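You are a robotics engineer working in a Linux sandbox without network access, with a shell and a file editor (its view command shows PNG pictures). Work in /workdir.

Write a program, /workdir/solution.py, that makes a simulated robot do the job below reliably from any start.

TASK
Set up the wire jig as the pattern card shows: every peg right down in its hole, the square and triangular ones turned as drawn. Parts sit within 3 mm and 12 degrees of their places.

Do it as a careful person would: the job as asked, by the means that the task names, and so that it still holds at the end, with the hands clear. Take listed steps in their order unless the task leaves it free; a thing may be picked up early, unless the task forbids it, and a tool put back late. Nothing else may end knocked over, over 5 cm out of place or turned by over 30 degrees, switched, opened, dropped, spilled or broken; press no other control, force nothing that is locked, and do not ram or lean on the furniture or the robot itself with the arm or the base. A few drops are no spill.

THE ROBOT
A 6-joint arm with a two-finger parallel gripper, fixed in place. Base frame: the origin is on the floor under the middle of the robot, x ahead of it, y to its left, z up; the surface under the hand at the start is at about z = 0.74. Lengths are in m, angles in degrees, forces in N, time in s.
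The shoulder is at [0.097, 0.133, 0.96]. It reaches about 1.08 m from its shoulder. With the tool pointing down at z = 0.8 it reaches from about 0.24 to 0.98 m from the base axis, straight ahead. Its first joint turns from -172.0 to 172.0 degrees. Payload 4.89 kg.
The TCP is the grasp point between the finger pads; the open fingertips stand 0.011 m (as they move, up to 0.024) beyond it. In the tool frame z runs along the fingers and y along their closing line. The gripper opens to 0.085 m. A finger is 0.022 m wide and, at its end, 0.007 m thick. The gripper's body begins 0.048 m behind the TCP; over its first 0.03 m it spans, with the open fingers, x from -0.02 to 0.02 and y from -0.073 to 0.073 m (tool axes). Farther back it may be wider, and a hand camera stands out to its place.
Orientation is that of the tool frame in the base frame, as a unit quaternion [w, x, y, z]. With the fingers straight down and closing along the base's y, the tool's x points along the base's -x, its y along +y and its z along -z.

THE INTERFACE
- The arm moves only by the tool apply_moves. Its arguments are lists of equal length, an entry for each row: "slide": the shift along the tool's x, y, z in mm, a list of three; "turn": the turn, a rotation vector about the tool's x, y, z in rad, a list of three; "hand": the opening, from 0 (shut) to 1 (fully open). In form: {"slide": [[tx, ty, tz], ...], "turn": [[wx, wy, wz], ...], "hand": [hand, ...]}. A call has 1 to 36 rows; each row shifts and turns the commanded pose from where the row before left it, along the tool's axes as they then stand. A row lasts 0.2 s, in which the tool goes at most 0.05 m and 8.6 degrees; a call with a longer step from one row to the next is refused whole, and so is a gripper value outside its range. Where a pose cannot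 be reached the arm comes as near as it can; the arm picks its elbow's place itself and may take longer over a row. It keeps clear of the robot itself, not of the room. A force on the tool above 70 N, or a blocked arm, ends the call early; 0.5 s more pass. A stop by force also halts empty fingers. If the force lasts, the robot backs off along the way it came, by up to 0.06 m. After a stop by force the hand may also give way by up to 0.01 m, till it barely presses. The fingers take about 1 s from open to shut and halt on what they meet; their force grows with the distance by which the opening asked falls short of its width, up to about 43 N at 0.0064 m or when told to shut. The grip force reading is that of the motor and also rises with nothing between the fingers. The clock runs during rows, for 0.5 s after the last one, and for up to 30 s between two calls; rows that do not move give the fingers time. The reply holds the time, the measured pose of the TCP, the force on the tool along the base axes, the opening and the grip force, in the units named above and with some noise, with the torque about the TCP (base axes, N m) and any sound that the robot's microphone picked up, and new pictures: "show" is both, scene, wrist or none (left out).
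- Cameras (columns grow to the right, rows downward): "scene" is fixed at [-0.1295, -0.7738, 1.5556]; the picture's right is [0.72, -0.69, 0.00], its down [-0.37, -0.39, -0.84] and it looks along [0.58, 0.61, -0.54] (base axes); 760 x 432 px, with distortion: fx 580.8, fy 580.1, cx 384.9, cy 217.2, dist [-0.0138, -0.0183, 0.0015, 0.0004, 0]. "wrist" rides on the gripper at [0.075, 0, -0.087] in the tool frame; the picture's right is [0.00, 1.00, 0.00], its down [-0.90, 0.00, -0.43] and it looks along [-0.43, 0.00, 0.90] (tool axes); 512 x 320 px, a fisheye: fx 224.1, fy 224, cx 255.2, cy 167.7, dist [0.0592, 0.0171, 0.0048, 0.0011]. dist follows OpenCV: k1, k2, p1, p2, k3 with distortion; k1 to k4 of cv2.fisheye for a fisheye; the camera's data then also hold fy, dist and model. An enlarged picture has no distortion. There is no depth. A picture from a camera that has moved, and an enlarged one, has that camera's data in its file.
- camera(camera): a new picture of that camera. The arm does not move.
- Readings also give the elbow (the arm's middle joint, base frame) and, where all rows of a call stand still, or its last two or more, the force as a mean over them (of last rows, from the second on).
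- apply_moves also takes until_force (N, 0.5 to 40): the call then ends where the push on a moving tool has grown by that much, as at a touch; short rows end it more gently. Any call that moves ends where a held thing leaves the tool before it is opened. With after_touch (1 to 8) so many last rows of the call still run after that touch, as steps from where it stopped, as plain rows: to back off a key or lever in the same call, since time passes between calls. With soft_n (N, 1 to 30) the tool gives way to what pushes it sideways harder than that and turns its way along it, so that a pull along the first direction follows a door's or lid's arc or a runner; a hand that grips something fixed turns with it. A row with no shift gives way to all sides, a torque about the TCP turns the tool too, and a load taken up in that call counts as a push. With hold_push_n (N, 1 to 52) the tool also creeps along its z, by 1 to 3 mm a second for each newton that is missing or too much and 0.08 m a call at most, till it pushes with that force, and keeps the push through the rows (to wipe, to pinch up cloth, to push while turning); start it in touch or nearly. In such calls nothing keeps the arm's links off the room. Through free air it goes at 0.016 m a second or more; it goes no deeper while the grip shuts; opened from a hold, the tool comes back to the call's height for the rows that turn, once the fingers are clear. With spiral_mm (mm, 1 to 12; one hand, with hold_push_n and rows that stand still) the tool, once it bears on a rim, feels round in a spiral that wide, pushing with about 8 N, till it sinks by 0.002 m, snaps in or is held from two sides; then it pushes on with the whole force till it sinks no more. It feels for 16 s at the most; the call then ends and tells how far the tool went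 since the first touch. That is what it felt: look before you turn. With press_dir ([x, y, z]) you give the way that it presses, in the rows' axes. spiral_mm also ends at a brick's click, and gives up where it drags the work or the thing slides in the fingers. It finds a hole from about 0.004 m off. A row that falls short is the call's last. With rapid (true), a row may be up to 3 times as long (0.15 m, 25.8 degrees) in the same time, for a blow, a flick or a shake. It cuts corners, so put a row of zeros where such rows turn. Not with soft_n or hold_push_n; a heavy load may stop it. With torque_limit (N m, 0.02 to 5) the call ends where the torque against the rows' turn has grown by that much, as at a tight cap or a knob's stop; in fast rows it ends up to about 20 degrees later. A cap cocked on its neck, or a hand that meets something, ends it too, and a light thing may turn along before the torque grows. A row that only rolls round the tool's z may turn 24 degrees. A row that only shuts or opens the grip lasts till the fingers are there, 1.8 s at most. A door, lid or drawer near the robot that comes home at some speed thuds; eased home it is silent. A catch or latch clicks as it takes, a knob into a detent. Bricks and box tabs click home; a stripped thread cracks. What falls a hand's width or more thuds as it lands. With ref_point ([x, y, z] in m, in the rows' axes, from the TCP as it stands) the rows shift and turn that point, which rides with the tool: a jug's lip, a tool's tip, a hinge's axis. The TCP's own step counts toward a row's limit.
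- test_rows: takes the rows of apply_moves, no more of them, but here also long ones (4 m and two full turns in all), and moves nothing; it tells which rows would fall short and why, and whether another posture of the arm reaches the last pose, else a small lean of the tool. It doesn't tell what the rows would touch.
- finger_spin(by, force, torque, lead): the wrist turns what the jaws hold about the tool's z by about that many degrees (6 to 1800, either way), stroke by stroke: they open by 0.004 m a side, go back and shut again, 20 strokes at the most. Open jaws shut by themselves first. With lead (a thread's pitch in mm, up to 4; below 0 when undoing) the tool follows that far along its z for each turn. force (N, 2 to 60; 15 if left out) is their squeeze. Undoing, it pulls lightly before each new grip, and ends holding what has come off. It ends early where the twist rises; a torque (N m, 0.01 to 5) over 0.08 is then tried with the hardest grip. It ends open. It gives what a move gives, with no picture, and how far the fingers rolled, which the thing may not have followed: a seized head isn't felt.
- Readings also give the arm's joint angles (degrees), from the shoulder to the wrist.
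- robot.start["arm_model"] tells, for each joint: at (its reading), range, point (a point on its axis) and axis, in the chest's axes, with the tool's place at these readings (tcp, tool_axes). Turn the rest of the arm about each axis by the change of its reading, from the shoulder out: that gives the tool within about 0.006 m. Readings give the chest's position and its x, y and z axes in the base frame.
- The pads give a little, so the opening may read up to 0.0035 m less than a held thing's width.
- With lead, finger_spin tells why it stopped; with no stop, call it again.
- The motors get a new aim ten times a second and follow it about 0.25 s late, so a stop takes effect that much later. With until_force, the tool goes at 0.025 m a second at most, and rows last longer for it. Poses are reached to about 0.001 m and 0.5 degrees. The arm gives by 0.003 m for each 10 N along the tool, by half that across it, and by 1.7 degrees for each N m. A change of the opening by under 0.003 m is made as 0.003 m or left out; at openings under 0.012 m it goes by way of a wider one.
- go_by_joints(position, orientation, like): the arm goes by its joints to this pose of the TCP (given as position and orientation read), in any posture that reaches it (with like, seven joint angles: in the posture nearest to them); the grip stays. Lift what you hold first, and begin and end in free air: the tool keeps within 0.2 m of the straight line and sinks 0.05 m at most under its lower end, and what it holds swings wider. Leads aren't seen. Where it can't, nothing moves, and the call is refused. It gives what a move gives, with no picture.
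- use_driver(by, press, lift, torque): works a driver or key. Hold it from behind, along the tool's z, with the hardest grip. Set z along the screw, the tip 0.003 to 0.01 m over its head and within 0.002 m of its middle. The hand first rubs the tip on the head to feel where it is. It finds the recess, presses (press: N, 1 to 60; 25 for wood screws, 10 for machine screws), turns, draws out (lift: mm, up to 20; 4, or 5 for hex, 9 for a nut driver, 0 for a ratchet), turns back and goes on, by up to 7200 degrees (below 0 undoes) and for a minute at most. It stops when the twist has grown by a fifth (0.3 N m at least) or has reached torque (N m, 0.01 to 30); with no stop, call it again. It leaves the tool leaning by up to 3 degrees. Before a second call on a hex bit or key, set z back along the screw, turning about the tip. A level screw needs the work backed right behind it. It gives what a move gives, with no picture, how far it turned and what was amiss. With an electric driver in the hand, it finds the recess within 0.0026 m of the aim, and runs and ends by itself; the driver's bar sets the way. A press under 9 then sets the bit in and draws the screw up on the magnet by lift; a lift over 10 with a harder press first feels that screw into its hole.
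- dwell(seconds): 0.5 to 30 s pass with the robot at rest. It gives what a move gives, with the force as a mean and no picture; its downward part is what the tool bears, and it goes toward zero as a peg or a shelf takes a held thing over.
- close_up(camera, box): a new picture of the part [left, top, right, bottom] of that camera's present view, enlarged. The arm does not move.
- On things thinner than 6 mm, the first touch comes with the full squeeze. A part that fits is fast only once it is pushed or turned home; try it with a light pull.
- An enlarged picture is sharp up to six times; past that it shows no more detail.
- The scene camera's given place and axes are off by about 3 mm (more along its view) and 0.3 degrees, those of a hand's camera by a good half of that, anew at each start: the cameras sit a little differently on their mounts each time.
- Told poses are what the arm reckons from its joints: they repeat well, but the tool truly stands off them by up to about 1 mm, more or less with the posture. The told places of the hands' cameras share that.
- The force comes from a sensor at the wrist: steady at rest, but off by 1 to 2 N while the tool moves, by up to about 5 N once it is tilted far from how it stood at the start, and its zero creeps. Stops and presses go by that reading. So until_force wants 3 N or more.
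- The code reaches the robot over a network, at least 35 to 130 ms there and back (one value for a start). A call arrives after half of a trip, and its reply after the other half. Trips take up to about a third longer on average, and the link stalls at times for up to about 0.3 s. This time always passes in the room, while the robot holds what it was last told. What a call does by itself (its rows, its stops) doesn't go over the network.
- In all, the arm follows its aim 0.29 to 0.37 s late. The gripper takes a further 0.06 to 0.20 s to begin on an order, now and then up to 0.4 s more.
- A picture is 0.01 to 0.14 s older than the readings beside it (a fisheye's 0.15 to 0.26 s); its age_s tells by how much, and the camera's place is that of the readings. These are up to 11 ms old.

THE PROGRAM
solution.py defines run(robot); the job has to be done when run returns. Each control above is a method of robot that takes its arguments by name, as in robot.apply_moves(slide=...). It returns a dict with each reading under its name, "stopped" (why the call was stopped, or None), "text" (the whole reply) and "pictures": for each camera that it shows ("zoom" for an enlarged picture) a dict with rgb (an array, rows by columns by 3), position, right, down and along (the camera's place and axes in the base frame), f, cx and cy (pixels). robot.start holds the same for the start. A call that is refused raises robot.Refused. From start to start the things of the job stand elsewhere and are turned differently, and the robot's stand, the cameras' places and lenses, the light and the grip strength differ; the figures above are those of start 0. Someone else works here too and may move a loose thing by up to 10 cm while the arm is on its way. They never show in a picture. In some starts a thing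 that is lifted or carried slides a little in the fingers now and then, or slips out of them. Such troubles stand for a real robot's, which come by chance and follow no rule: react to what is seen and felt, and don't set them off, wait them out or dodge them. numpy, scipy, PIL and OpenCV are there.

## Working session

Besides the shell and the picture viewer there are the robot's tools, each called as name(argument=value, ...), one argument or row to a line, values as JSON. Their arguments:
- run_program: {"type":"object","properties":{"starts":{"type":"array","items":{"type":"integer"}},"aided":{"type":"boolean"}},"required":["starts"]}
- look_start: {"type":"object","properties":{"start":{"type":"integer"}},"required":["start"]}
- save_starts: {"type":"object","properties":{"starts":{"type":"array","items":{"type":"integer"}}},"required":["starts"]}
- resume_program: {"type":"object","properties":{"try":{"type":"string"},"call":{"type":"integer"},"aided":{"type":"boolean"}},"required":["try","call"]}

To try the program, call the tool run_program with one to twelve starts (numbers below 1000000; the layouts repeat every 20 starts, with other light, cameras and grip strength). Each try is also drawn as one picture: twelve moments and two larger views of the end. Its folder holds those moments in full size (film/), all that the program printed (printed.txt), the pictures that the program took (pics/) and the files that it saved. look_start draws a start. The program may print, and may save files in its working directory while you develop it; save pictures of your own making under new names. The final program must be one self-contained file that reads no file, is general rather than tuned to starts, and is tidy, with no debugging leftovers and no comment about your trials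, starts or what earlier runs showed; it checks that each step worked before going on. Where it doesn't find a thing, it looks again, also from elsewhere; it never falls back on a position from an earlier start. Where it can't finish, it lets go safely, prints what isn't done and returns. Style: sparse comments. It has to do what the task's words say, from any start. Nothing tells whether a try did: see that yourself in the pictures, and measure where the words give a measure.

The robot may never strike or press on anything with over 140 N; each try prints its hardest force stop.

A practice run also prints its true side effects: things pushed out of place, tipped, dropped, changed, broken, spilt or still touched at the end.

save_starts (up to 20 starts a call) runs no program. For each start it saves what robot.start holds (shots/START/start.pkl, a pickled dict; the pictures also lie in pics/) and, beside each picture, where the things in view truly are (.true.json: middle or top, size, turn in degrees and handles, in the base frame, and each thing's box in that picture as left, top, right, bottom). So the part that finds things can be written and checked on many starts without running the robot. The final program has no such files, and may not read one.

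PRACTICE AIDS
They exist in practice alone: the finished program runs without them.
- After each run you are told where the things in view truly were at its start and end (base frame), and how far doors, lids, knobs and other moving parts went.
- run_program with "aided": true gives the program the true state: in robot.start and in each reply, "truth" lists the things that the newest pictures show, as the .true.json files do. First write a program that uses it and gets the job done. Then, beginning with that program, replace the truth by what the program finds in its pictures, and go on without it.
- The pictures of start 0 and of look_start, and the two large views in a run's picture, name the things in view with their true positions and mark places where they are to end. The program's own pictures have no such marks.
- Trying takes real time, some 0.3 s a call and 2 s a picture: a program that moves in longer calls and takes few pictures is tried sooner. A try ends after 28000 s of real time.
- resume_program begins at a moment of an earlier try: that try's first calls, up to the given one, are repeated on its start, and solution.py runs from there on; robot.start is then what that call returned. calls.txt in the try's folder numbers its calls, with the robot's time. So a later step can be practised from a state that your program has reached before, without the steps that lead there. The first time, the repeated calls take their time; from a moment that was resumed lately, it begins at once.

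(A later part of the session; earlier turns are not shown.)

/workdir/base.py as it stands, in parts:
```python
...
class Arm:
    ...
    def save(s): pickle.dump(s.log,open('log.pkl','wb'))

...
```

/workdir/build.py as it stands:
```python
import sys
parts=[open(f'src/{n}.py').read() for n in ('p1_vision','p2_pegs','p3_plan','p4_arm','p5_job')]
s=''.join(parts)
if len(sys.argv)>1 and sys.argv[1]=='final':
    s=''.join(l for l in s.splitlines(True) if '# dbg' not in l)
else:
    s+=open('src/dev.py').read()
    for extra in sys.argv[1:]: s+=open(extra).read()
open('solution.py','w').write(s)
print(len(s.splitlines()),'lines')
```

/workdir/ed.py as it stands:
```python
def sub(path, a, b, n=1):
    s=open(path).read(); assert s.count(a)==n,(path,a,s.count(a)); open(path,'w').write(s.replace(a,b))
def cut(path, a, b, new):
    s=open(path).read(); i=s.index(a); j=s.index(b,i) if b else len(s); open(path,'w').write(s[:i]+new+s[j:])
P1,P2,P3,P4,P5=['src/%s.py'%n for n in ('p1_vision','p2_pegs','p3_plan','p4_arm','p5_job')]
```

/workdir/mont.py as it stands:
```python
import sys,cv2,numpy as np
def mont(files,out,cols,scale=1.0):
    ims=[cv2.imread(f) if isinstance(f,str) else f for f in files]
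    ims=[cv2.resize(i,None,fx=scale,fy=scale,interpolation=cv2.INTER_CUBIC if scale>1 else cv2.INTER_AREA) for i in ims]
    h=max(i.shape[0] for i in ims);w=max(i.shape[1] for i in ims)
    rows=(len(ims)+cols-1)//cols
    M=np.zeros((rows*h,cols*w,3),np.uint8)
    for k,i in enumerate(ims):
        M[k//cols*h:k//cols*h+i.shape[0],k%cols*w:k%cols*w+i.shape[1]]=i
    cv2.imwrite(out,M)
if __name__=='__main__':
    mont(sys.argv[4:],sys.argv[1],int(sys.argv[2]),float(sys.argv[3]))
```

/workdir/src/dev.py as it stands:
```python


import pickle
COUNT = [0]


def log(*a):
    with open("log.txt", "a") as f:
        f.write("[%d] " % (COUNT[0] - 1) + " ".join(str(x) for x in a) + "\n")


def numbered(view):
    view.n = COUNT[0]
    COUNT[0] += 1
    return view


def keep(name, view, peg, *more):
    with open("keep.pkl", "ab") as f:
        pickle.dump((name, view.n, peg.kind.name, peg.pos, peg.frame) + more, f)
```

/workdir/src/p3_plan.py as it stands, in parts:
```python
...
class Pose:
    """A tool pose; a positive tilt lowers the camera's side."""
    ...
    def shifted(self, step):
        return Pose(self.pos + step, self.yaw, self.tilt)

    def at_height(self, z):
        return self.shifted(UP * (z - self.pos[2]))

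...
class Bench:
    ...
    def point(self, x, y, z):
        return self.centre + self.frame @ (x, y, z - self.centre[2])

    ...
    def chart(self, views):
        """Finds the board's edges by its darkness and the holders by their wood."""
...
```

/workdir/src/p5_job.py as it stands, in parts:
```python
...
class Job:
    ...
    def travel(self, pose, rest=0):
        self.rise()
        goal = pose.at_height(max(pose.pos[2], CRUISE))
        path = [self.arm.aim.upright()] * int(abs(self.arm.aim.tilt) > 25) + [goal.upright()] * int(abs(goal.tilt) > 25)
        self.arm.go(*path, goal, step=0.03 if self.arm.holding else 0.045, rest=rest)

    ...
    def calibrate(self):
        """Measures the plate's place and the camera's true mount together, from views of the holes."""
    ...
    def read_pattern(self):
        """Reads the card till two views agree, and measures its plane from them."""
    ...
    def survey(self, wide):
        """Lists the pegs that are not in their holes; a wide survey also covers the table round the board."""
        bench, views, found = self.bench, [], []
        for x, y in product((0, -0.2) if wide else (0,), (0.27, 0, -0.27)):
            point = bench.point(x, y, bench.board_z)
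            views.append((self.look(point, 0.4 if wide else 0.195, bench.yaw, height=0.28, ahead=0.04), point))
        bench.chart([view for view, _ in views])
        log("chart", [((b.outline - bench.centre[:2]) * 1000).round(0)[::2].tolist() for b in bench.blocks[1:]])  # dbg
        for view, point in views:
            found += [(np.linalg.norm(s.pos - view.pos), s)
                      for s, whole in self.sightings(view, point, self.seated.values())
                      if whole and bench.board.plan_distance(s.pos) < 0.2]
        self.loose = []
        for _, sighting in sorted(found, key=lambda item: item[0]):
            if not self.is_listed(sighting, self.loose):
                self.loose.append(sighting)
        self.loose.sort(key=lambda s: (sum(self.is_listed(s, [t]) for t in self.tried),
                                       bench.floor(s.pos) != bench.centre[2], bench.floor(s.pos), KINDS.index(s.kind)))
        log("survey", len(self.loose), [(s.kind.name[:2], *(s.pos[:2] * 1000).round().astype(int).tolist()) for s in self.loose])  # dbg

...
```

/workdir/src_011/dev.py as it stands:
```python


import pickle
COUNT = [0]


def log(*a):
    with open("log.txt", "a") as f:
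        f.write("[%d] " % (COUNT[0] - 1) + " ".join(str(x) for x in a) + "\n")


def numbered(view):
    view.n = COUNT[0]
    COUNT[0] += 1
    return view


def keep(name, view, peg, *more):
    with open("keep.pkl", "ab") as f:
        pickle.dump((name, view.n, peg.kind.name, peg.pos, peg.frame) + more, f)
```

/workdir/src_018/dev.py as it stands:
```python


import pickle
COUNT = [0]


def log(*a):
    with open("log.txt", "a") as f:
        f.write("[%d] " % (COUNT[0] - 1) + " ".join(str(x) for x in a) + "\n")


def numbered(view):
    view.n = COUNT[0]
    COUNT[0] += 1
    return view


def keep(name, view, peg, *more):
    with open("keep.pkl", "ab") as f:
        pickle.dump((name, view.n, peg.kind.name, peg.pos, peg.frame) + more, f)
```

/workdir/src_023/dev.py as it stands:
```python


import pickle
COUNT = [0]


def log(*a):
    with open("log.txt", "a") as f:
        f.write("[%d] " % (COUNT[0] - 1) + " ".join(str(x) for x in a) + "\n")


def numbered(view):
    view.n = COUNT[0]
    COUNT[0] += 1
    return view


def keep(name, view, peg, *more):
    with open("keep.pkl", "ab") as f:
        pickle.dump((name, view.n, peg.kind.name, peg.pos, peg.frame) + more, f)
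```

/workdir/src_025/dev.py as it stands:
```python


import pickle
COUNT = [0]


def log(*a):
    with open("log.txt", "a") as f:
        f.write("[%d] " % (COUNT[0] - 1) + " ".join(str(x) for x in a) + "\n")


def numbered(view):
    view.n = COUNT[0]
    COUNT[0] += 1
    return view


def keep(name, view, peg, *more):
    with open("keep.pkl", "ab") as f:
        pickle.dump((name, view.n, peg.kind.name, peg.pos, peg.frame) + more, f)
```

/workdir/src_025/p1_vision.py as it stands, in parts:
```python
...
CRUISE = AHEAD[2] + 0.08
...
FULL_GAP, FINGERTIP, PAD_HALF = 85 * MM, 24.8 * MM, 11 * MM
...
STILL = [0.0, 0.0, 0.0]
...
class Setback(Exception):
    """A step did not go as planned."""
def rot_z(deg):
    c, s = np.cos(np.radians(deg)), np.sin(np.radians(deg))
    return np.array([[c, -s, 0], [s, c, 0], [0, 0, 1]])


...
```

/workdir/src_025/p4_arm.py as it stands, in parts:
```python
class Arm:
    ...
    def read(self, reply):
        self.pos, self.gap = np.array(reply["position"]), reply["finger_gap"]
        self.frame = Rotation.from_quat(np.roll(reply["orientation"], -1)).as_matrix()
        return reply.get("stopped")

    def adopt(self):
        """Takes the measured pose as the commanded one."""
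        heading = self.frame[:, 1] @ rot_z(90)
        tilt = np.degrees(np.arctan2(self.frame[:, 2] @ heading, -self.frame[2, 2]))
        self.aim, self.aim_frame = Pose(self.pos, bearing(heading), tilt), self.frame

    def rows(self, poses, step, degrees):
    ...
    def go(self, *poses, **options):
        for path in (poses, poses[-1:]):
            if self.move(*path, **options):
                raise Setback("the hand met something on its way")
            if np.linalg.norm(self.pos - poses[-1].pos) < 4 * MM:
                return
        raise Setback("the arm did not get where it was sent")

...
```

```bash
cd /workdir && grep -v "seated?\|holes\|apply" runs/026_start1010/log.txt | cut -c1-260 | head -120
```

```text
[1] cal 53 53 [ 0.6348 -0.1108  0.8824]
[2] cal 50 49 [ 0.6191 -0.0208  0.9048]
[3] cal 52 52 [ 0.6544 -0.0984  0.9008]
[4] cal 52 52 [0.6539 0.0217 0.901 ]
[5] cal 50 49 [ 0.6213 -0.0535  0.9042]
[6] cal 54 54 [0.6372 0.0365 0.8836]
[6] mount [-2.35 -1.16  0.73 -3.39  4.45 -0.51  0.63 -0.81 -0.71  0.11] rms 0.146 [ 0.6237 -0.0379  0.7673] yaw 0.138
[8] card pitch 0.02556216662314796
[8] card [0.24316517 0.07201295 0.09199767] [-0.86606077 -0.00329568  0.49992788] 13
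[11] chart [[[178.0, -398.0], [-159.0, 407.0]], [[80.0, 147.0], [-79.0, 294.0]], [[80.0, -293.0], [-78.0, -149.0]]]
[11] survey 13 [('la', 624, -38), ('me', 606, -92), ('me', 606, 17), ('me', 678, -38), ('tr', 570, -38), ('sq', 660, -74), ('sq', 660, -1), ('sm', 653, 105), ('sm', 568, -258), ('sm', 568, 181), ('sm', 568, -208), ('sm', 679, -258), ('sm', 679, 132)]
[13]   pin contrast 0.02 facing 0.94
[13] peg large round [623.9 -37.7 777. ] lean 0.3 pin 20 face 0.6 agree 0.93
[15]   pin contrast 0.03 facing 0.94
[15] peg medium round [606.2 -92.  777.1] lean 0.2 pin -16 face -2.4 agree 1.00
[17]   pin contrast 0.02 facing 0.94
[17] peg medium round [605.4  16.  778.1] lean 0.3 pin 20 face -4.4 agree 0.98
[19]   pin contrast 0.02 facing 0.94
[19] peg medium round [677.4 -38.2 778.1] lean 0.4 pin -25 face -2.5 agree 0.96
[21]   pin contrast 0.02 facing 0.94
[21] peg triangular [569.9 -38.2 777.2] lean 0.2 pin -90 face 0.5 agree 0.90
[23]   pin contrast 0.02 facing 0.94
[23] peg square [659.8 -74.  777.6] lean 0.1 pin -107 face 44.9 agree 1.00
[25]   pin contrast 0.02 facing 0.94
[25] peg square [659.8  -1.8 777.7] lean 0.1 pin -16 face 45.8 agree 1.01
[27]   leaning 20 against 21 lean 87
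[28]   pin contrast 1.76 facing 0.60
[28] peg small round [652.4 103.1 758.4] lean 89.9 pin 178 face 8.0 agree 0.78
[28]   plan grip yaw 88 tilt 0 place yaw 0 tilt 0 None gap 37.0
[28]   floor felt at -1.1
[28]   grip gap 29.5 of 29.5 [-8.  -4.7 20.8]
[31]   pin contrast 1.52 facing 0.60
[31] peg small round [504.1 -47.9 757.2] lean 90.0 pin 91 face 139.5 agree 0.92
[31]   plan grip yaw -89 tilt -50 place yaw -90 tilt 40 G1 gap 24.0
[31]   floor felt at 0.3
[31]   grip gap 12.1 of 12.0 [-3.4 -0.  25.9]
[32]   in hand [-0.09 -0.1  -0.07] pin -40.2 [105]
[33]   in hand [-0.3  -0.11 -0.24] pin -40.2 [104]
[33]   down [-0.58  0.41  9.33]
[33]   spiral [ 0.52 -2.39  2.33]
[33]   in [ 0.82 -2.39  2.53]
[36]   pin contrast 0.02 facing 0.94
[36] peg small round [ 569.4 -258.2  773.3] lean 0.1 pin -20 face -0.9 agree 0.99
[36]   plan grip yaw 0 tilt 0 place yaw 0 tilt 0 I5 gap 24.0
[36]   grip gap 12.1 of 12.0 [ 0.  -0.  19.6]
[36] SETBACK the peg has left the fingers
[37] follow [0.08 0.23 0.  ] 0.01
[42] chart [[[178.0, -397.0], [-159.0, 407.0]], [[79.0, 294.0], [-78.0, 148.0]], [[80.0, -292.0], [-78.0, -148.0]]]
[42] survey 5 [('sm', 568, 181), ('sm', 569, -208), ('sm', 679, -258), ('sm', 678, 132), ('sm', 568, -258)]
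[44]   pin contrast 0.03 facing 0.94
[44] peg small round [568.6 181.9 773.6] lean 0.2 pin 35 face 1.4 agree 1.00
[44]   plan grip yaw 0 tilt 0 place yaw 0 tilt 0 A5 gap 24.0
[44]   grip gap 12.1 of 12.0 [ 0.6 -0.  19. ]
[45]   in hand [-0.28  0.49 -0.18] pin 0.2 [54]
[46]   in hand [-0.27  0.47 -0.18] pin 0.2 [49]
[46]   down [ 0.54 -0.49  0.14]
[46]   in [ 0.54 -0.49  0.14]
[49]   pin contrast 0.03 facing 0.94
[49] peg small round [ 569.5 -208.5  772.8] lean 0.0 pin -129 face 1.9 agree 1.00
[49]   plan grip yaw 0 tilt 0 place yaw 0 tilt 0 I5 gap 24.0
[49]   grip gap 12.1 of 12.0 [-0.7  0.  18.2]
[50]   in hand [-0.07  0.47 -0.05] pin -0.0 [72]
[51]   in hand [-0.08  0.47 -0.05] pin -0.0 [62]
[51]   down [ 0.91 -0.58 -0.87]
[51]   in [ 0.91 -0.58 -0.87]
[54]   pin contrast 0.02 facing 0.94
[54] peg small round [ 679.2 -258.   773.8] lean 0.2 pin -20 face 1.8 agree 0.99
[54]   plan grip yaw 0 tilt 0 place yaw 0 tilt 0 I7 gap 24.0
[54]   grip gap 12.1 of 12.0 [ 0.6  0.  19. ]
[54] SETBACK the peg has left the fingers
[55] follow [-0.26  0.09  0.  ] 0.01
[60] chart [[[178.0, -398.0], [-159.0, 407.0]], [[80.0, 148.0], [-79.0, 294.0]], [[81.0, -292.0], [-78.0, -149.0]]]
[60] survey 3 [('sm', 734, -253), ('sm', 679, 132), ('sm', 568, -258)]
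[63]   pin contrast 0.02 facing 0.60
[63] peg small round [ 736.2 -252.3  757.4] lean 90.0 pin 2 face 5.1 agree 0.98
[63]   plan grip yaw 2 tilt 40 place yaw -90 tilt -50 I7 gap 24.0
[63]   floor felt at 0.0
[63]   grip gap 12.1 of 12.0 [ 2.3 -0.  25.6]
[64]   in hand [ 0.12 -0.45  0.09] pin 50.1 [127]
[65]   in hand [ 0.34 -0.43  0.23] pin 50.1 [78]
[65]   down [-0.1   0.24 11.1 ]
[65]   spiral [ 1.3  -0.66  1.5 ]
[65]   in [ 1.7  -1.06  1.4 ]
[68]   pin contrast 0.02 facing 0.94
[68] peg small round [678.8 132.1 773.3] lean 0.2 pin 29 face 1.2 agree 1.00
[68]   plan grip yaw 0 tilt 0 place yaw 0 tilt 0 A7 gap 24.0
[68]   grip gap 12.1 of 12.0 [ 0.3 -0.  18.9]
[69]   in hand [-0.22  0.37 -0.14] pin 0.1 [34]
[70]   in hand [-0.15  0.47 -0.09] pin 0.1 [56]
[70]   down [ 0.44 -0.61  0.04]
[70]   in [ 0.44 -0.61  0.04]
[73]   pin contrast 0.02 facing 0.94
[73] peg small round [ 568.9 -258.2  773.2] lean 0.1 pin -38 face -0.6 agree 0.99
[73]   plan grip yaw -30 tilt 0 place yaw -30 tilt 0 C1 gap 24.0
[73]   grip gap 12.1 of 12.0 [-0.   0.  18.8]
[74]   in hand [0.08 0.3  0.12] pin -0.1 [130]
[75]   in hand [0.08 0.41 0.11] pin -0.1 [129]
[75]   down [ 0.25 -0.42 -0.51]
[75]   in [ 0.25 -0.42 -0.51]
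[77] follow [-0.02  0.22  0.  ] 0.01
```

```bash
cd /workdir && cat > x_wide.py <<'E'


def run(robot):
    job = Job(robot)
    job.calibrate(); job.read_pattern()
    job.survey(False); job.survey(True)
E
python3 build.py x_wide.py
```

```text
1358 lines
```

run_program(
  starts=[3,11,14,19,25],
)

```text
start 3: the program ran to its end; ended at 54 s after 36 calls; force stops 0; side effects: none; picture: runs/027_start3/film.png
truly, at the start (base frame, m): large round peg middle [0.675, -0.31, 0.769], turned -90.0 degrees; medium round peg middle [0.675, 0.08, 0.769], turned -90.0 degrees; medium round peg middle [0.73, -0.26, 0.769], turned -90.0 degrees; medium round peg middle [0.62, 0.18, 0.769], turned -90.0 degrees; square peg middle [0.62, 0.08, 0.769], turned -45.0 degrees; square peg middle [0.666, -0.417, 0.767], turned 158.0 degrees; triangular peg middle [0.672, 0.128, 0.769], turned -60.0 degrees; small round peg middle [0.62, -0.26, 0.769], turned -90.0 degrees; small round peg middle [0.73, 0.08, 0.769], turned -90.0 degrees; small round peg middle [0.62, -0.31, 0.769], turned -90.0 degrees; small round peg middle [0.62, 0.13, 0.769], turned -90.0 degrees; small round peg middle [0.73, -0.31, 0.769], turned -90.0 degrees; small round peg middle [0.675, 0.18, 0.769], turned -90.0 degrees; steel peg plate middle [0.675, -0.09, 0.76], turned -90.0 degrees; grey project board middle [0.675, -0.09, 0.752], turned -90.0 degrees
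truly, at the end (base frame, m): large round peg middle [0.675, -0.31, 0.769], turned -90.0 degrees; medium round peg middle [0.675, 0.08, 0.769], turned -90.0 degrees; medium round peg middle [0.73, -0.26, 0.769], turned -90.0 degrees; medium round peg middle [0.62, 0.18, 0.769], turned -90.0 degrees; square peg middle [0.62, 0.08, 0.769], turned -45.0 degrees; square peg middle [0.666, -0.417, 0.767], turned 158.0 degrees; triangular peg middle [0.672, 0.128, 0.769], turned -60.0 degrees; small round peg middle [0.62, -0.26, 0.769], turned -90.0 degrees; small round peg middle [0.73, 0.08, 0.769], turned -90.0 degrees; small round peg middle [0.62, -0.31, 0.769], turned -90.0 degrees; small round peg middle [0.62, 0.13, 0.769], turned -90.0 degrees; small round peg middle [0.73, -0.31, 0.769], turned -90.0 degrees; small round peg middle [0.675, 0.18, 0.769], turned -90.0 degrees; steel peg plate middle [0.675, -0.09, 0.76], turned -90.0 degrees; grey project board middle [0.675, -0.09, 0.752], turned -90.0 degrees

start 11: the program ran to its end; ended at 53 s after 36 calls; force stops 0; side effects: none; picture: runs/027_start11/film.png
truly, at the start (base frame, m): large round peg middle [0.625, -0.26, 0.769], turned -90.0 degrees; medium round peg middle [0.625, 0.13, 0.769], turned -90.0 degrees; medium round peg middle [0.775, -0.232, 0.767], turned -149.0 degrees; medium round peg middle [0.57, 0.23, 0.769], turned -90.0 degrees; square peg middle [0.57, 0.13, 0.769], turned -45.0 degrees; square peg middle [0.662, -0.387, 0.767], turned -176.0 degrees; triangular peg middle [0.622, 0.178, 0.769], turned -60.0 degrees; small round peg middle [0.604, -0.174, 0.767], turned -90.0 degrees; small round peg middle [0.68, 0.13, 0.769], turned -90.0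 degrees; small round peg middle [0.57, -0.26, 0.769], turned -90.0 degrees; small round peg middle [0.57, 0.18, 0.769], turned -90.0 degrees; small round peg middle [0.68, -0.26, 0.769], turned -90.0 degrees; small round peg middle [0.625, 0.23, 0.769], turned -90.0 degrees
truly, at the end (base frame, m): large round peg middle [0.625, -0.26, 0.769], turned -90.0 degrees; medium round peg middle [0.625, 0.13, 0.769], turned -90.0 degrees; medium round peg middle [0.775, -0.232, 0.767], turned -149.0 degrees; medium round peg middle [0.57, 0.23, 0.769], turned -90.0 degrees; square peg middle [0.57, 0.13, 0.769], turned -45.0 degrees; square peg middle [0.662, -0.387, 0.767], turned -176.0 degrees; triangular peg middle [0.622, 0.178, 0.769], turned -60.0 degrees; small round peg middle [0.604, -0.174, 0.767], turned -90.0 degrees; small round peg middle [0.68, 0.13, 0.769], turned -90.0 degrees; small round peg middle [0.57, -0.26, 0.769], turned -90.0 degrees; small round peg middle [0.57, 0.18, 0.769], turned -90.0 degrees; small round peg middle [0.68, -0.26, 0.769], turned -90.0 degrees; small round peg middle [0.625, 0.23, 0.769], turned -90.0 degrees; steel peg plate middle [0.625, -0.04, 0.76], turned -90.0 degrees; grey project board middle [0.625, -0.04, 0.752], turned -90.0 degrees

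start 14: the program ran to its end; ended at 50 s after 36 calls; force stops 0; side effects: none; picture: runs/027_start14/film.png
truly, at the start (base frame, m): large round peg middle [0.675, -0.21, 0.769], turned -90.0 degrees; medium round peg middle [0.675, 0.18, 0.769], turned -90.0 degrees; medium round peg middle [0.825, -0.176, 0.767], turned 15.0 degrees; medium round peg middle [0.62, 0.28, 0.769], turned -90.0 degrees; square peg middle [0.62, 0.18, 0.769], turned -45.0 degrees; square peg middle [0.685, -0.33, 0.767], turned -118.0 degrees; triangular peg middle [0.672, 0.229, 0.769], turned -60.0 degrees; small round peg middle [0.651, -0.127, 0.767], turned 52.0 degrees; small round peg middle [0.73, 0.18, 0.769], turned -90.0 degrees; small round peg middle [0.62, -0.21, 0.769], turned -90.0 degrees; small round peg middle [0.62, 0.23, 0.769], turned -90.0 degrees; small round peg middle [0.73, -0.21, 0.769], turned -90.0 degrees; small round peg middle [0.675, 0.28, 0.769], turned -90.0 degrees; steel peg plate middle [0.675, 0.01, 0.76], turned -90.0 degrees; grey project board middle [0.675, 0.01, 0.752], turned -90.0 degrees
truly, at the end (base frame, m): large round peg middle [0.675, -0.21, 0.769], turned -90.0 degrees; medium round peg middle [0.675, 0.18, 0.769], turned -90.0 degrees; medium round peg middle [0.825, -0.176, 0.767], turned 15.0 degrees; medium round peg middle [0.62, 0.28, 0.769], turned -90.0 degrees; square peg middle [0.62, 0.18, 0.769], turned -45.0 degrees; square peg middle [0.685, -0.33, 0.767], turned -118.0 degrees; triangular peg middle [0.672, 0.229, 0.769], turned -60.0 degrees; small round peg middle [0.651, -0.127, 0.767], turned 52.0 degrees; small round peg middle [0.73, 0.18, 0.769], turned -90.0 degrees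; small round peg middle [0.62, -0.21, 0.769], turned -90.0 degrees; small round peg middle [0.62, 0.23, 0.769], turned -90.0 degrees; small round peg middle [0.73, -0.21, 0.769], turned -90.0 degrees; small round peg middle [0.675, 0.28, 0.769], turned -90.0 degrees; steel peg plate middle [0.675, 0.01, 0.76], turned -90.0 degrees; grey project board middle [0.675, 0.01, 0.752], turned -90.0 degrees

start 19: the program ran to its end; ended at 51 s after 36 calls; force stops 0; side effects: none; picture: runs/027_start19/film.png
truly, at the start (base frame, m): large round peg middle [0.625, -0.26, 0.769], turned -90.0 degrees; medium round peg middle [0.625, 0.13, 0.769], turned -90.0 degrees; medium round peg middle [0.741, -0.181, 0.767], turned 136.0 degrees; medium round peg middle [0.57, 0.23, 0.769], turned -90.0 degrees; square peg middle [0.57, 0.13, 0.769], turned -45.0 degrees; square peg middle [0.643, -0.391, 0.767], turned -138.0 degrees; triangular peg middle [0.622, 0.179, 0.769], turned -60.0 degrees; small round peg middle [0.596, -0.178, 0.767], turned 147.0 degrees; small round peg middle [0.68, 0.13, 0.769], turned -90.0 degrees; small round peg middle [0.57, -0.26, 0.769], turned -90.0 degrees; small round peg middle [0.57, 0.18, 0.769], turned -90.0 degrees; small round peg middle [0.68, -0.26, 0.769], turned -90.0 degrees; small round peg middle [0.625, 0.23, 0.769], turned -90.0 degrees; steel peg plate middle [0.625, -0.04, 0.76], turned -90.0 degrees; grey project board middle [0.625, -0.04, 0.752], turned -90.0 degrees; pattern card middle [0.897, -0.04, 0.873], turned -90.0 degrees
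truly, at the end (base frame, m): large round peg middle [0.625, -0.26, 0.769], turned -90.0 degrees; medium round peg middle [0.625, 0.13, 0.769], turned -90.0 degrees; medium round peg middle [0.741, -0.181, 0.767], turned 136.0 degrees; medium round peg middle [0.57, 0.23, 0.769], turned -90.0 degrees; square peg middle [0.57, 0.13, 0.769], turned -45.0 degrees; square peg middle [0.643, -0.391, 0.767], turned -138.0 degrees; triangular peg middle [0.622, 0.179, 0.769], turned -60.0 degrees; small round peg middle [0.596, -0.178, 0.767], turned 147.0 degrees; small round peg middle [0.68, 0.13, 0.769], turned -90.0 degrees; small round peg middle [0.57, -0.26, 0.769], turned -90.0 degrees; small round peg middle [0.57, 0.18, 0.769], turned -90.0 degrees; small round peg middle [0.68, -0.26, 0.769], turned -90.0 degrees; small round peg middle [0.625, 0.23, 0.769], turned -90.0 degrees; steel peg plate middle [0.625, -0.04, 0.76], turned -90.0 degrees; grey project board middle [0.625, -0.04, 0.752], turned -90.0 degrees

start 25: the program ran to its end; ended at 55 s after 36 calls; force stops 0; side effects: none; picture: runs/027_start25/film.png
truly, at the start (base frame, m): large round peg middle [0.625, -0.26, 0.769], turned -90.0 degrees; medium round peg middle [0.625, 0.13, 0.769], turned -90.0 degrees; medium round peg middle [0.753, -0.217, 0.767], turned -134.0 degrees; medium round peg middle [0.57, 0.23, 0.769], turned -90.0 degrees; square peg middle [0.57, 0.13, 0.769], turned -45.0 degrees; square peg middle [0.625, -0.31, 0.769], turned -45.0 degrees; triangular peg middle [0.622, 0.178, 0.769], turned -60.0 degrees; small round peg middle [0.596, -0.179, 0.767], turned 75.0 degrees; small round peg middle [0.68, 0.13, 0.769], turned -90.0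 degrees; small round peg middle [0.57, -0.26, 0.769], turned -90.0 degrees; small round peg middle [0.57, 0.18, 0.769], turned -90.0 degrees; small round peg middle [0.68, -0.26, 0.769], turned -90.0 degrees; small round peg middle [0.625, 0.23, 0.769], turned -90.0 degrees; steel peg plate middle [0.625, -0.04, 0.76], turned -90.0 degrees; grey project board middle [0.625, -0.04, 0.752], turned -90.0 degrees
truly, at the end (base frame, m): large round peg middle [0.625, -0.26, 0.769], turned -90.0 degrees; medium round peg middle [0.625, 0.13, 0.769], turned -90.0 degrees; medium round peg middle [0.753, -0.217, 0.767], turned -134.0 degrees; medium round peg middle [0.57, 0.23, 0.769], turned -90.0 degrees; square peg middle [0.57, 0.13, 0.769], turned -45.0 degrees; square peg middle [0.625, -0.31, 0.769], turned -45.0 degrees; triangular peg middle [0.622, 0.178, 0.769], turned -60.0 degrees; small round peg middle [0.596, -0.179, 0.767], turned 75.0 degrees; small round peg middle [0.68, 0.13, 0.769], turned -90.0 degrees; small round peg middle [0.57, -0.26, 0.769], turned -90.0 degrees; small round peg middle [0.57, 0.18, 0.769], turned -90.0 degrees; small round peg middle [0.68, -0.26, 0.769], turned -90.0 degrees; small round peg middle [0.625, 0.23, 0.769], turned -90.0 degrees; steel peg plate middle [0.625, -0.04, 0.76], turned -90.0 degrees; grey project board middle [0.625, -0.04, 0.752], turned -90.0 degrees
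```

```bash
cd /workdir && grep -h "chart\|survey" runs/027_start*/log.txt | cut -c1-200
```

```text
[11] chart [[[175.0, -398.0], [-157.0, 398.0]], [[80.0, 147.0], [-79.0, 293.0]], [[80.0, -147.0], [-79.0, -294.0]]]
[11] survey 13 [('me', 779, -230), ('sq', 665, -389), ('sm', 605, -177), ('la', 626, -259), ('me', 570, 230), ('me', 627, 129), ('tr', 626, 180), ('sq', 571, 130), ('sm', 626, 230), ('sm', 571, -259),
[17] chart [[[170.0, -399.0], [-159.0, 399.0]], [[78.0, 148.0], [-79.0, 292.0]], [[77.0, -292.0], [-79.0, -148.0]]]
[17] survey 13 [('me', 779, -230), ('sq', 664, -389), ('sm', 605, -178), ('la', 626, -259), ('me', 570, 231), ('me', 626, 129), ('tr', 626, 181), ('sq', 571, 130), ('sm', 626, 231), ('sm', 570, 180), 
[11] chart [[[176.0, -398.0], [-241.0, 407.0]], [[79.0, 294.0], [-79.0, 147.0]], [[81.0, -294.0], [-79.0, -147.0]]]
[11] survey 13 [('me', 827, -174), ('sq', 685, -332), ('sm', 649, -124), ('la', 674, -210), ('me', 618, 280), ('me', 674, 178), ('tr', 673, 230), ('sq', 618, 179), ('sm', 673, 280), ('sm', 618, -210),
[17] chart [[[171.0, -399.0], [-160.0, 397.0]], [[79.0, 147.0], [-80.0, 292.0]], [[78.0, -293.0], [-79.0, -148.0]]]
[17] survey 13 [('me', 826, -175), ('sq', 685, -332), ('sm', 649, -124), ('la', 674, -210), ('me', 618, 280), ('me', 674, 178), ('tr', 674, 229), ('sq', 618, 179), ('sm', 673, 280), ('sm', 618, -210),
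[11] chart [[[175.0, -398.0], [-158.0, 398.0]], [[81.0, 147.0], [-78.0, 293.0]], [[79.0, -294.0], [-79.0, -148.0]]]
[11] survey 13 [('me', 746, -178), ('sq', 646, -393), ('sm', 597, -175), ('la', 627, -259), ('me', 571, 230), ('me', 627, 129), ('tr', 627, 180), ('sq', 571, 130), ('sm', 627, 230), ('sm', 571, -259),
[17] chart [[[170.0, -400.0], [-159.0, 399.0]], [[78.0, 149.0], [-78.0, 291.0]], [[76.0, -293.0], [-79.0, -148.0]]]
[17] survey 13 [('me', 746, -178), ('sq', 646, -394), ('sm', 597, -175), ('la', 627, -260), ('me', 571, 230), ('me', 627, 129), ('tr', 627, 180), ('sq', 571, 129), ('sm', 626, 230), ('sm', 571, -260),
[11] chart [[[175.0, 406.0], [-157.0, -397.0]], [[79.0, 148.0], [-78.0, 293.0]], [[78.0, -292.0], [-78.0, -148.0]]]
[11] survey 13 [('me', 756, -215), ('sm', 595, -175), ('la', 624, -259), ('me', 570, 230), ('me', 626, 128), ('tr', 626, 179), ('sq', 625, -310), ('sq', 570, 129), ('sm', 626, 230), ('sm', 569, -259),
[17] chart [[[169.0, 408.0], [-160.0, -400.0]], [[74.0, 150.0], [-78.0, 291.0]], [[73.0, -290.0], [-78.0, -149.0]]]
[17] survey 13 [('me', 756, -215), ('sm', 595, -176), ('la', 624, -260), ('me', 570, 230), ('me', 625, 128), ('tr', 625, 179), ('sq', 625, -310), ('sq', 570, 129), ('sm', 625, 230), ('sm', 569, -260),
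[11] chart [[[175.0, -398.0], [-159.0, 407.0]], [[80.0, 147.0], [-79.0, 294.0]], [[80.0, -294.0], [-79.0, -148.0]]]
[11] survey 13 [('sq', 667, -421), ('la', 676, -311), ('me', 620, 178), ('me', 676, 76), ('me', 731, -260), ('tr', 676, 128), ('sq', 620, 76), ('sm', 676, 178), ('sm', 620, 127), ('sm', 620, -311), ('
[17] chart [[[168.0, -400.0], [-160.0, 397.0]], [[77.0, 291.0], [-79.0, 147.0]], [[76.0, -293.0], [-79.0, -149.0]]]
[17] survey 13 [('sq', 667, -421), ('la', 676, -312), ('me', 620, 178), ('me', 676, 76), ('me', 731, -262), ('tr', 676, 128), ('sq', 620, 77), ('sm', 676, 178), ('sm', 620, 127), ('sm', 620, -312), ('
```

```bash
cd /workdir && python3 - <<'E'
import glob
from PIL import Image
f=sorted(glob.glob('runs/027_start14/pics/*_zoom.png'),key=lambda s:int(s.split('/')[-1].split('_')[0]))
ims=[Image.open(f[i]).resize((500,500)) for i in (9,10,11)]
W=Image.new('RGB',(1500,500))
for i,im in enumerate(ims): W.paste(im,(500*i,0))
W.save('/tmp/a.png')
E
cat rp.py | head -30
```

```text
import json,glob,re,numpy as np,cv2
import solution
from solution import *
from mont import mont
solution.log=lambda *a:None
np.set_printoptions(suppress=True,linewidth=200)
K={k.name[:2]:k for k in KINDS}
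class Run:
    def __init__(s,name):
        s.d='runs/'+name; s.files=sorted(glob.glob(s.d+'/pics/*zoom.png'),key=lambda f:int(f.split('/')[-1].split('_')[0]))
        s.files=s.files[-s.count(s.d):] if int(s.files[0].split("/")[-1].split("_")[0])>20 else s.files
        s.log=open(s.d+'/log.txt').read()
        m=re.search(r'mount \[(.*?)\] rms \S+ \[(.*?)\]',s.log,re.S); x=np.array(m[1].split(),float)
        s.mount=x[:6]*MM; s.bench=Bench(np.array(m[2].split(),float),x[9])
    @staticmethod
    def count(d): return int(re.findall(r'^\[(-?\d+)\]',open(d+'/log.txt').read(),re.M)[-1])+1
    def view(s,n,mount=None):
        f=s.files[n] if isinstance(n,int) else f'{s.d}/pics/{n}_zoom.png'
        p=json.load(open(f[:-3]+'json')); p['rgb']=cv2.imread(f)[...,::-1]
        return View(p,s.mount if mount is None else mount)
def draw(v,pegs=(),edge=None,crop=None,at=None,z=2):
    im=cv2.resize(v.rgb[...,::-1],None,fx=z,fy=z,interpolation=cv2.INTER_CUBIC)
    for g,c in zip(pegs,[(255,255,255),(0,255,255),(255,255,0)]):
        cv2.polylines(im,[((convex(v.project(g.head))*z+(z-1)/2)*16).astype(np.int32)],True,c,1,cv2.LINE_AA,4)
    if edge is not None:
        for q in (edge*z+(z-1)/2).round().astype(int): im[np.clip(q[1],0,len(im)-1),np.clip(q[0],0,len(im)-1)]=(0,255,0)
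    if crop:
        c=np.clip((v.project(pegs[0].pos if at is None else at)*z).astype(int),crop,len(im)-crop); im=im[c[1]-crop:c[1]+crop,c[0]-crop:c[0]+crop]
    return im
import pickle
```

View /tmp/a.png

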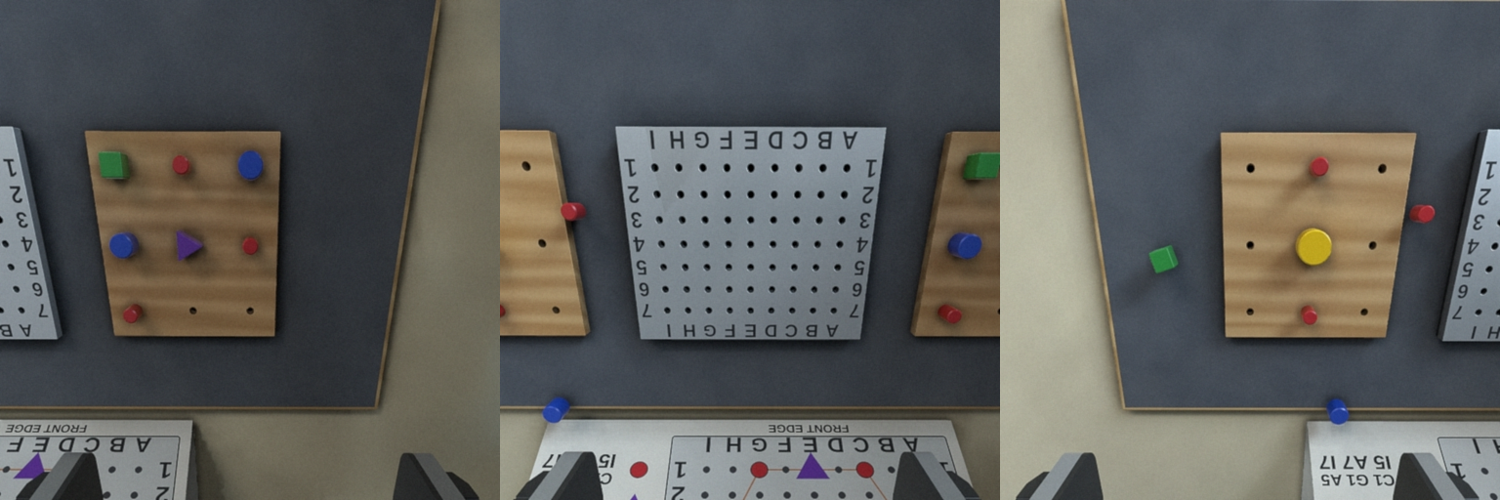

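```bash
cd /workdir && python3 - <<'E'
from ed import *
sub(P5,'''        bench.chart([view for view, _ in views])
        log(''','''        if bench.board is None or not wide:
            bench.chart([view for view, _ in views])
            log(''')
sub(P5,"0.4 if wide else 0.195","0.4 if wide else 0.215")
E
cat > x_wall.py <<'E'


RNG, LEFT = [None], [5]
_insert = Job.insert
def insert(self, plan, gripped):
    arm, bench = self.arm, self.bench
    if RNG[0] is None:
        RNG[0] = np.random.default_rng(int(abs(arm.mount[0]) * 1e9) % 10 ** 6)
    g = RNG[0]
    if LEFT[0] and abs(arm.aim.tilt) < 5 and g.random() < (0.45 if gripped.kind.name[:2] == "sm" else 0.3):
        LEFT[0] -= 1
        side = g.choice([-1, 1])
        x, y = [(g.uniform(-.06, .06), side * g.uniform(.112, .135)), (side * g.uniform(.095, .11), g.uniform(-.28, .28))][int(g.random() < 0.35)]
        self.travel(Pose(bench.point(x, y, CRUISE), g.uniform(-40, 40)))
        arm.go(arm.aim.at_height(g.uniform(0.815, 0.84)), step=0.01)
        v = rot_z(g.uniform(0, 360)) @ (0.012, 0, 0)
        slides, turns, frame = arm.rows([arm.aim.shifted(v)], 0.004, 7.5)
        arm.robot.apply_moves(slide=slides, turn=turns, hand=[(arm.gap + 0.01) / FULL_GAP] * len(slides))
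        arm.read(arm.robot.apply_moves(slide=[[0, 0, -30]], turn=[STILL], hand=[0.4]))
        arm.adopt(); arm.holding = None; arm.opening = 0.4 * FULL_GAP
        log("TEST DROP", gripped.kind.name, ((arm.pos - bench.centre) * 1000).round())
        raise Setback("practice drop")
    _insert(self, plan, gripped)
Job.insert = insert
E
python3 build.py x_wall.py; cat chk.py
```

```text
1377 lines
import sys,glob,re,collections
for d in sorted(glob.glob('runs/%s_*'%sys.argv[1])):
    s=open(d+'/log.txt').read()
    print(d[5:],'descents',s.count('  down ['),'spirals',s.count('  spiral ['),'nudges',s.count("'until_force': 4"),'missed',len([l for l in s.splitlines() if "'until_force': 4" in l and 'stopped' not in l]),'no hole',s.count('no hole'),re.findall(r'follow (.*)',s)[-1:],re.findall(r'SETBACK (.*)',s))
```

run_program(
  starts=[14,47,48,49,50,51],
)

```text
start 14: the program ran to its end; ended at 697 s after 536 calls; force stops 0; side effects: none; picture: runs/028_start14/film.png
truly, at the start (base frame, m): large round peg middle [0.675, -0.21, 0.769], turned -90.0 degrees; medium round peg middle [0.675, 0.18, 0.769], turned -90.0 degrees; medium round peg middle [0.825, -0.176, 0.767], turned 15.0 degrees; medium round peg middle [0.62, 0.28, 0.769], turned -90.0 degrees; square peg middle [0.62, 0.18, 0.769], turned -45.0 degrees; square peg middle [0.685, -0.33, 0.767], turned -118.0 degrees; triangular peg middle [0.672, 0.229, 0.769], turned -60.0 degrees; small round peg middle [0.651, -0.127, 0.767], turned 52.0 degrees; small round peg middle [0.73, 0.18, 0.769], turned -90.0 degrees; small round peg middle [0.62, -0.21, 0.769], turned -90.0 degrees; small round peg middle [0.62, 0.23, 0.769], turned -90.0 degrees; small round peg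 middle [0.73, -0.21, 0.769], turned -90.0 degrees; small round peg middle [0.675, 0.28, 0.769], turned -90.0 degrees; steel peg plate middle [0.675, 0.01, 0.76], turned -90.0 degrees; grey project board middle [0.675, 0.01, 0.752], turned -90.0 degrees
truly, at the end (base frame, m): large round peg middle [0.675, 0.011, 0.773], turned -90.0 degrees; medium round peg middle [0.657, 0.064, 0.773], turned -59.0 degrees; medium round peg middle [0.729, 0.01, 0.773], turned 15.0 degrees; medium round peg middle [0.657, -0.044, 0.773], turned 11.0 degrees; square peg middle [0.711, 0.046, 0.773], turned -90.0 degrees; square peg middle [0.711, -0.025, 0.773], turned 180.0 degrees; triangular peg middle [0.618, 0.01, 0.773], turned -86.0 degrees; small round peg middle [0.693, -0.061, 0.773], turned 142.0 degrees; small round peg middle [0.729, 0.082, 0.773], turned -90.0 degrees; small round peg middle [0.621, 0.046, 0.773], turned -85.0 degrees; small round peg middle [0.621, -0.026, 0.773], turned 169.0 degrees; small round peg middle [0.729, -0.062, 0.773], turned -90.0 degrees; small round peg middle [0.693, 0.082, 0.773], turned -90.0 degrees; steel peg plate middle [0.675, 0.01, 0.76], turned -90.0 degrees; grey project board middle [0.675, 0.01, 0.752], turned -90.0 degrees; pattern card middle [0.947, 0.01, 0.873], turned -90.0 degrees
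Setback: practice drop
Setback: practice drop
Setback: practice drop
Setback: practice drop
Setback: practice drop
All 13 pegs are in their holes.

start 47: the program ran to its end; ended at 705 s after 506 calls; force stops 0; side effects: none; picture: runs/028_start47/film.png
truly, at the start (base frame, m): large round peg middle [0.625, -0.26, 0.769], turned -90.0 degrees; medium round peg middle [0.625, 0.13, 0.769], turned -90.0 degrees; medium round peg middle [0.744, -0.209, 0.767], turned 16.0 degrees; medium round peg middle [0.57, 0.23, 0.769], turned -90.0 degrees; square peg middle [0.57, 0.13, 0.769], turned -45.0 degrees; square peg middle [0.621, -0.406, 0.767], turned 75.0 degrees; triangular peg middle [0.622, 0.178, 0.769], turned -60.0 degrees; small round peg middle [0.582, -0.162, 0.758], turned -2.0 degrees; small round peg middle [0.68, 0.13, 0.769], turned -90.0 degrees; small round peg middle [0.57, -0.26, 0.769], turned -90.0 degrees; small round peg middle [0.57, 0.18, 0.769], turned -90.0 degrees; small round peg middle [0.68, -0.26, 0.769], turned -90.0 degrees; small round peg middle [0.625, 0.23, 0.769], turned -90.0 degrees
truly, at the end (base frame, m): large round peg middle [0.625, -0.04, 0.773], turned -90.0 degrees; medium round peg middle [0.679, -0.04, 0.773], turned -60.0 degrees; medium round peg middle [0.607, -0.094, 0.773], turned 65.0 degrees; medium round peg middle [0.607, 0.014, 0.773], turned -90.0 degrees; square peg middle [0.661, -0.004, 0.773], turned -90.0 degrees; square peg middle [0.661, -0.076, 0.773], turned 90.0 degrees; triangular peg middle [0.567, -0.04, 0.773], turned -90.0 degrees; small round peg middle [0.571, -0.076, 0.773], turned 42.0 degrees; small round peg middle [0.643, 0.032, 0.773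], turned -45.0 degrees; small round peg middle [0.679, 0.032, 0.773], turned -29.0 degrees; small round peg middle [0.643, -0.112, 0.773], turned -108.0 degrees; small round peg middle [0.571, -0.004, 0.773], turned -120.0 degrees; small round peg middle [0.679, -0.112, 0.773], turned -101.0 degrees; steel peg plate middle [0.625, -0.04, 0.76], turned -90.0 degrees; grey project board middle [0.625, -0.04, 0.752], turned -90.0 degrees; pattern card middle [0.897, -0.04, 0.873], turned -90.0 degrees
Setback: practice drop
Setback: practice drop
Setback: practice drop
Setback: practice drop
Setback: practice drop
All 13 pegs are in their holes.

start 48: the program ran to its end; ended at 600 s after 443 calls; force stops 0; side effects: none; picture: runs/028_start48/film.png
truly, at the start (base frame, m): large round peg middle [0.625, -0.26, 0.769], turned -90.0 degrees; medium round peg middle [0.625, 0.13, 0.769], turned -90.0 degrees; medium round peg middle [0.772, -0.221, 0.767], turned 57.0 degrees; medium round peg middle [0.57, 0.23, 0.769], turned -90.0 degrees; square peg middle [0.57, 0.13, 0.769], turned -45.0 degrees; square peg middle [0.625, -0.31, 0.769], turned -45.0 degrees; triangular peg middle [0.622, 0.179, 0.769], turned -60.0 degrees; small round peg middle [0.591, -0.161, 0.767], turned -35.0 degrees; small round peg middle [0.65, 0.094, 0.767], turned 168.0 degrees; small round peg middle [0.57, -0.26, 0.769], turned -90.0 degrees; small round peg middle [0.57, 0.18, 0.769], turned -90.0 degrees; small round peg middle [0.68, -0.26, 0.769], turned -90.0 degrees; small round peg middle [0.625, 0.23, 0.769], turned -90.0 degrees; steel peg plate middle [0.625, -0.04, 0.76], turned -90.0 degrees; grey project board middle [0.625, -0.04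, 0.752], turned -90.0 degrees
truly, at the end (base frame, m): large round peg middle [0.625, -0.04, 0.773], turned -59.0 degrees; medium round peg middle [0.607, -0.094, 0.773], turned -59.0 degrees; medium round peg middle [0.679, -0.04, 0.773], turned 57.0 degrees; medium round peg middle [0.607, 0.014, 0.773], turned -72.0 degrees; square peg middle [0.661, -0.004, 0.773], turned -90.0 degrees; square peg middle [0.661, -0.076, 0.773], turned 0.0 degrees; triangular peg middle [0.567, -0.04, 0.773], turned -89.0 degrees; small round peg middle [0.643, -0.112, 0.773], turned 40.0 degrees; small round peg middle [0.643, 0.032, 0.773], turned -102.0 degrees; small round peg middle [0.571, -0.076, 0.773], turned -60.0 degrees; small round peg middle [0.679, 0.032, 0.773], turned -56.0 degrees; small round peg middle [0.571, -0.004, 0.773], turned -120.0 degrees; small round peg middle [0.679, -0.112, 0.773], turned -101.0 degrees; steel peg plate middle [0.625, -0.04, 0.76], turned -90.0 degrees; grey project board middle [0.625, -0.04, 0.752], turned -90.0 degrees; pattern card middle [0.897, -0.04, 0.873], turned -90.0 degrees
Setback: practice drop
Setback: practice drop
Setback: practice drop
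All 13 pegs are in their holes.

start 49: the program ran to its end; ended at 735 s after 515 calls; force stops 0; side effects: none; picture: runs/028_start49/film.png
truly, at the start (base frame, m): large round peg middle [0.725, -0.31, 0.769], turned -90.0 degrees; medium round peg middle [0.725, 0.08, 0.769], turned -90.0 degrees; medium round peg middle [0.767, -0.206, 0.761], turned 1.0 degrees; medium round peg middle [0.67, 0.18, 0.769], turned -90.0 degrees; square peg middle [0.68, 0.041, 0.767], turned -140.0 degrees; square peg middle [0.703, -0.448, 0.767], turned -172.0 degrees; triangular peg middle [0.722, 0.129, 0.769], turned -60.0 degrees; small round peg middle [0.67, -0.26, 0.769], turned -90.0 degrees; small round peg middle [0.78, 0.08, 0.769], turned -90.0 degrees; small round peg middle [0.67, -0.31, 0.769], turned -90.0 degrees; small round peg middle [0.67, 0.13, 0.769], turned -90.0 degrees; small round peg middle [0.78, -0.31, 0.769], turned -90.0 degrees; small round peg middle [0.725, 0.18, 0.769], turned -90.0 degrees; steel peg plate middle [0.725, -0.09, 0.76], turned -90.0 degrees
truly, at the end (base frame, m): large round peg middle [0.725, -0.09, 0.773], turned -90.0 degrees; medium round peg middle [0.779, -0.09, 0.773], turned -90.0 degrees; medium round peg middle [0.707, -0.144, 0.773], turned -31.0 degrees; medium round peg middle [0.707, -0.036, 0.773], turned -90.0 degrees; square peg middle [0.761, -0.054, 0.773], turned -180.0 degrees; square peg middle [0.761, -0.126, 0.773], turned -179.0 degrees; triangular peg middle [0.668, -0.09, 0.773], turned -90.0 degrees; small round peg middle [0.671, -0.126, 0.773], turned -60.0 degrees; small round peg middle [0.671, -0.054, 0.773], turned -121.0 degrees; small round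 peg middle [0.743, -0.162, 0.773], turned -90.0 degrees; small round peg middle [0.743, -0.018, 0.773], turned -90.0 degrees; small round peg middle [0.779, -0.162, 0.773], turned -90.0 degrees; small round peg middle [0.779, -0.018, 0.773], turned 83.0 degrees; steel peg plate middle [0.725, -0.09, 0.76], turned -90.0 degrees; grey project board middle [0.725, -0.09, 0.752], turned -90.0 degrees; pattern card middle [0.997, -0.09, 0.873], turned -90.0 degrees
Setback: practice drop
Setback: practice drop
Setback: practice drop
Setback: practice drop
Setback: practice drop
All 13 pegs are in their holes.

start 50: the program ran to its end; ended at 597 s after 472 calls; force stops 0; side effects: none; picture: runs/028_start50/film.png
truly, at the start (base frame, m): large round peg middle [0.625, -0.26, 0.769], turned -90.0 degrees; medium round peg middle [0.625, 0.13, 0.769], turned -90.0 degrees; medium round peg middle [0.737, -0.199, 0.767], turned -3.0 degrees; medium round peg middle [0.57, 0.23, 0.769], turned -90.0 degrees; square peg middle [0.57, 0.13, 0.769], turned -45.0 degrees; square peg middle [0.621, -0.355, 0.767], turned 124.0 degrees; triangular peg middle [0.622, 0.179, 0.769], turned -60.0 degrees; small round peg middle [0.57, -0.21, 0.769], turned -90.0 degrees; small round peg middle [0.68, 0.13, 0.769], turned -90.0 degrees; small round peg middle [0.57, -0.26, 0.769], turned -90.0 degrees; small round peg middle [0.57, 0.18, 0.769], turned -90.0 degrees; small round peg middle [0.68, -0.26, 0.769], turned -90.0 degrees; small round peg middle [0.625, 0.23, 0.769], turned -90.0 degrees
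truly, at the end (base frame, m): large round peg middle [0.625, -0.04, 0.773], turned -90.0 degrees; medium round peg middle [0.679, -0.04, 0.773], turned 32.0 degrees; medium round peg middle [0.607, -0.094, 0.773], turned -3.0 degrees; medium round peg middle [0.607, 0.014, 0.773], turned -90.0 degrees; square peg middle [0.661, -0.004, 0.773], turned -89.0 degrees; square peg middle [0.661, -0.076, 0.773], turned 91.0 degrees; triangular peg middle [0.568, -0.04, 0.773], turned -90.0 degrees; small round peg middle [0.571, -0.004, 0.773], turned -136.0 degrees; small round peg middle [0.571, -0.076, 0.773], turned -60.0 degrees; small round peg middle [0.643, -0.112, 0.773], turned -1.0 degrees; small round peg middle [0.679, 0.032, 0.773], turned -90.0 degrees; small round peg middle [0.679, -0.112, 0.773], turned -90.0 degrees; small round peg middle [0.643, 0.032, 0.773], turned -52.0 degrees; steel peg plate middle [0.625, -0.04, 0.76], turned -90.0 degrees; grey project board middle [0.625, -0.04, 0.752], turned -90.0 degrees; pattern card middle [0.899, -0.028, 0.873], turned -90.0 degrees
Setback: practice drop
Setback: practice drop
Setback: practice drop
Setback: practice drop
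Setback: practice drop
All 13 pegs are in their holes.

start 51: the program ran to its end; ended at 680 s after 487 calls; force stops 0; side effects: none; picture: runs/028_start51/film.png
truly, at the start (base frame, m): large round peg middle [0.625, -0.26, 0.769], turned -90.0 degrees; medium round peg middle [0.625, 0.13, 0.769], turned -90.0 degrees; medium round peg middle [0.775, -0.232, 0.767], turned -149.0 degrees; medium round peg middle [0.57, 0.23, 0.769], turned -90.0 degrees; square peg middle [0.57, 0.13, 0.769], turned -45.0 degrees; square peg middle [0.662, -0.387, 0.767], turned -176.0 degrees; triangular peg middle [0.622, 0.179, 0.769], turned -60.0 degrees; small round peg middle [0.604, -0.174, 0.767], turned -90.0 degrees; small round peg middle [0.68, 0.13, 0.769], turned -90.0 degrees; small round peg middle [0.57, -0.26, 0.769], turned -90.0 degrees; small round peg middle [0.57, 0.18, 0.769], turned -90.0 degrees; small round peg middle [0.68, -0.26, 0.769], turned -90.0 degrees; small round peg middle [0.625, 0.23, 0.769], turned -90.0 degrees; steel peg plate middle [0.625, -0.04, 0.76], turned -90.0 degrees; grey project board middle [0.625, -0.04, 0.752], turned -90.0 degrees; pattern card middle [0.897, -0.04, 0.873], turned -90.0 degrees
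truly, at the end (base frame, m): large round peg middle [0.625, -0.039, 0.773], turned -12.0 degrees; medium round peg middle [0.607, 0.015, 0.773], turned -59.0 degrees; medium round peg middle [0.679, -0.039, 0.773], turned -148.0 degrees; medium round peg middle [0.607, -0.093, 0.773], turned -14.0 degrees; square peg middle [0.661, -0.003, 0.773], turned -90.0 degrees; square peg middle [0.661, -0.076, 0.773], turned -90.0 degrees; triangular peg middle [0.568, -0.039, 0.773], turned -91.0 degrees; small round peg middle [0.643, -0.112, 0.773], turned 0.0 degrees; small round peg middle [0.679, 0.033, 0.773], turned -90.0 degrees; small round peg middle [0.679, -0.112, 0.773], turned -89.0 degrees; small round peg middle [0.571, -0.075, 0.773], turned 15.0 degrees; small round peg middle [0.571, -0.003, 0.773], turned -120.0 degrees; small round peg middle [0.643, 0.033, 0.773], turned -90.0 degrees; steel peg plate middle [0.625, -0.04, 0.76], turned -90.0 degrees; grey project board middle [0.625, -0.04, 0.752], turned -90.0 degrees; pattern card middle [0.897, -0.04, 0.873], turned -90.0 degrees
Setback: practice drop
Setback: practice drop
Setback: practice drop
Setback: practice drop
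Setback: practice drop
All 13 pegs are in their holes.
```

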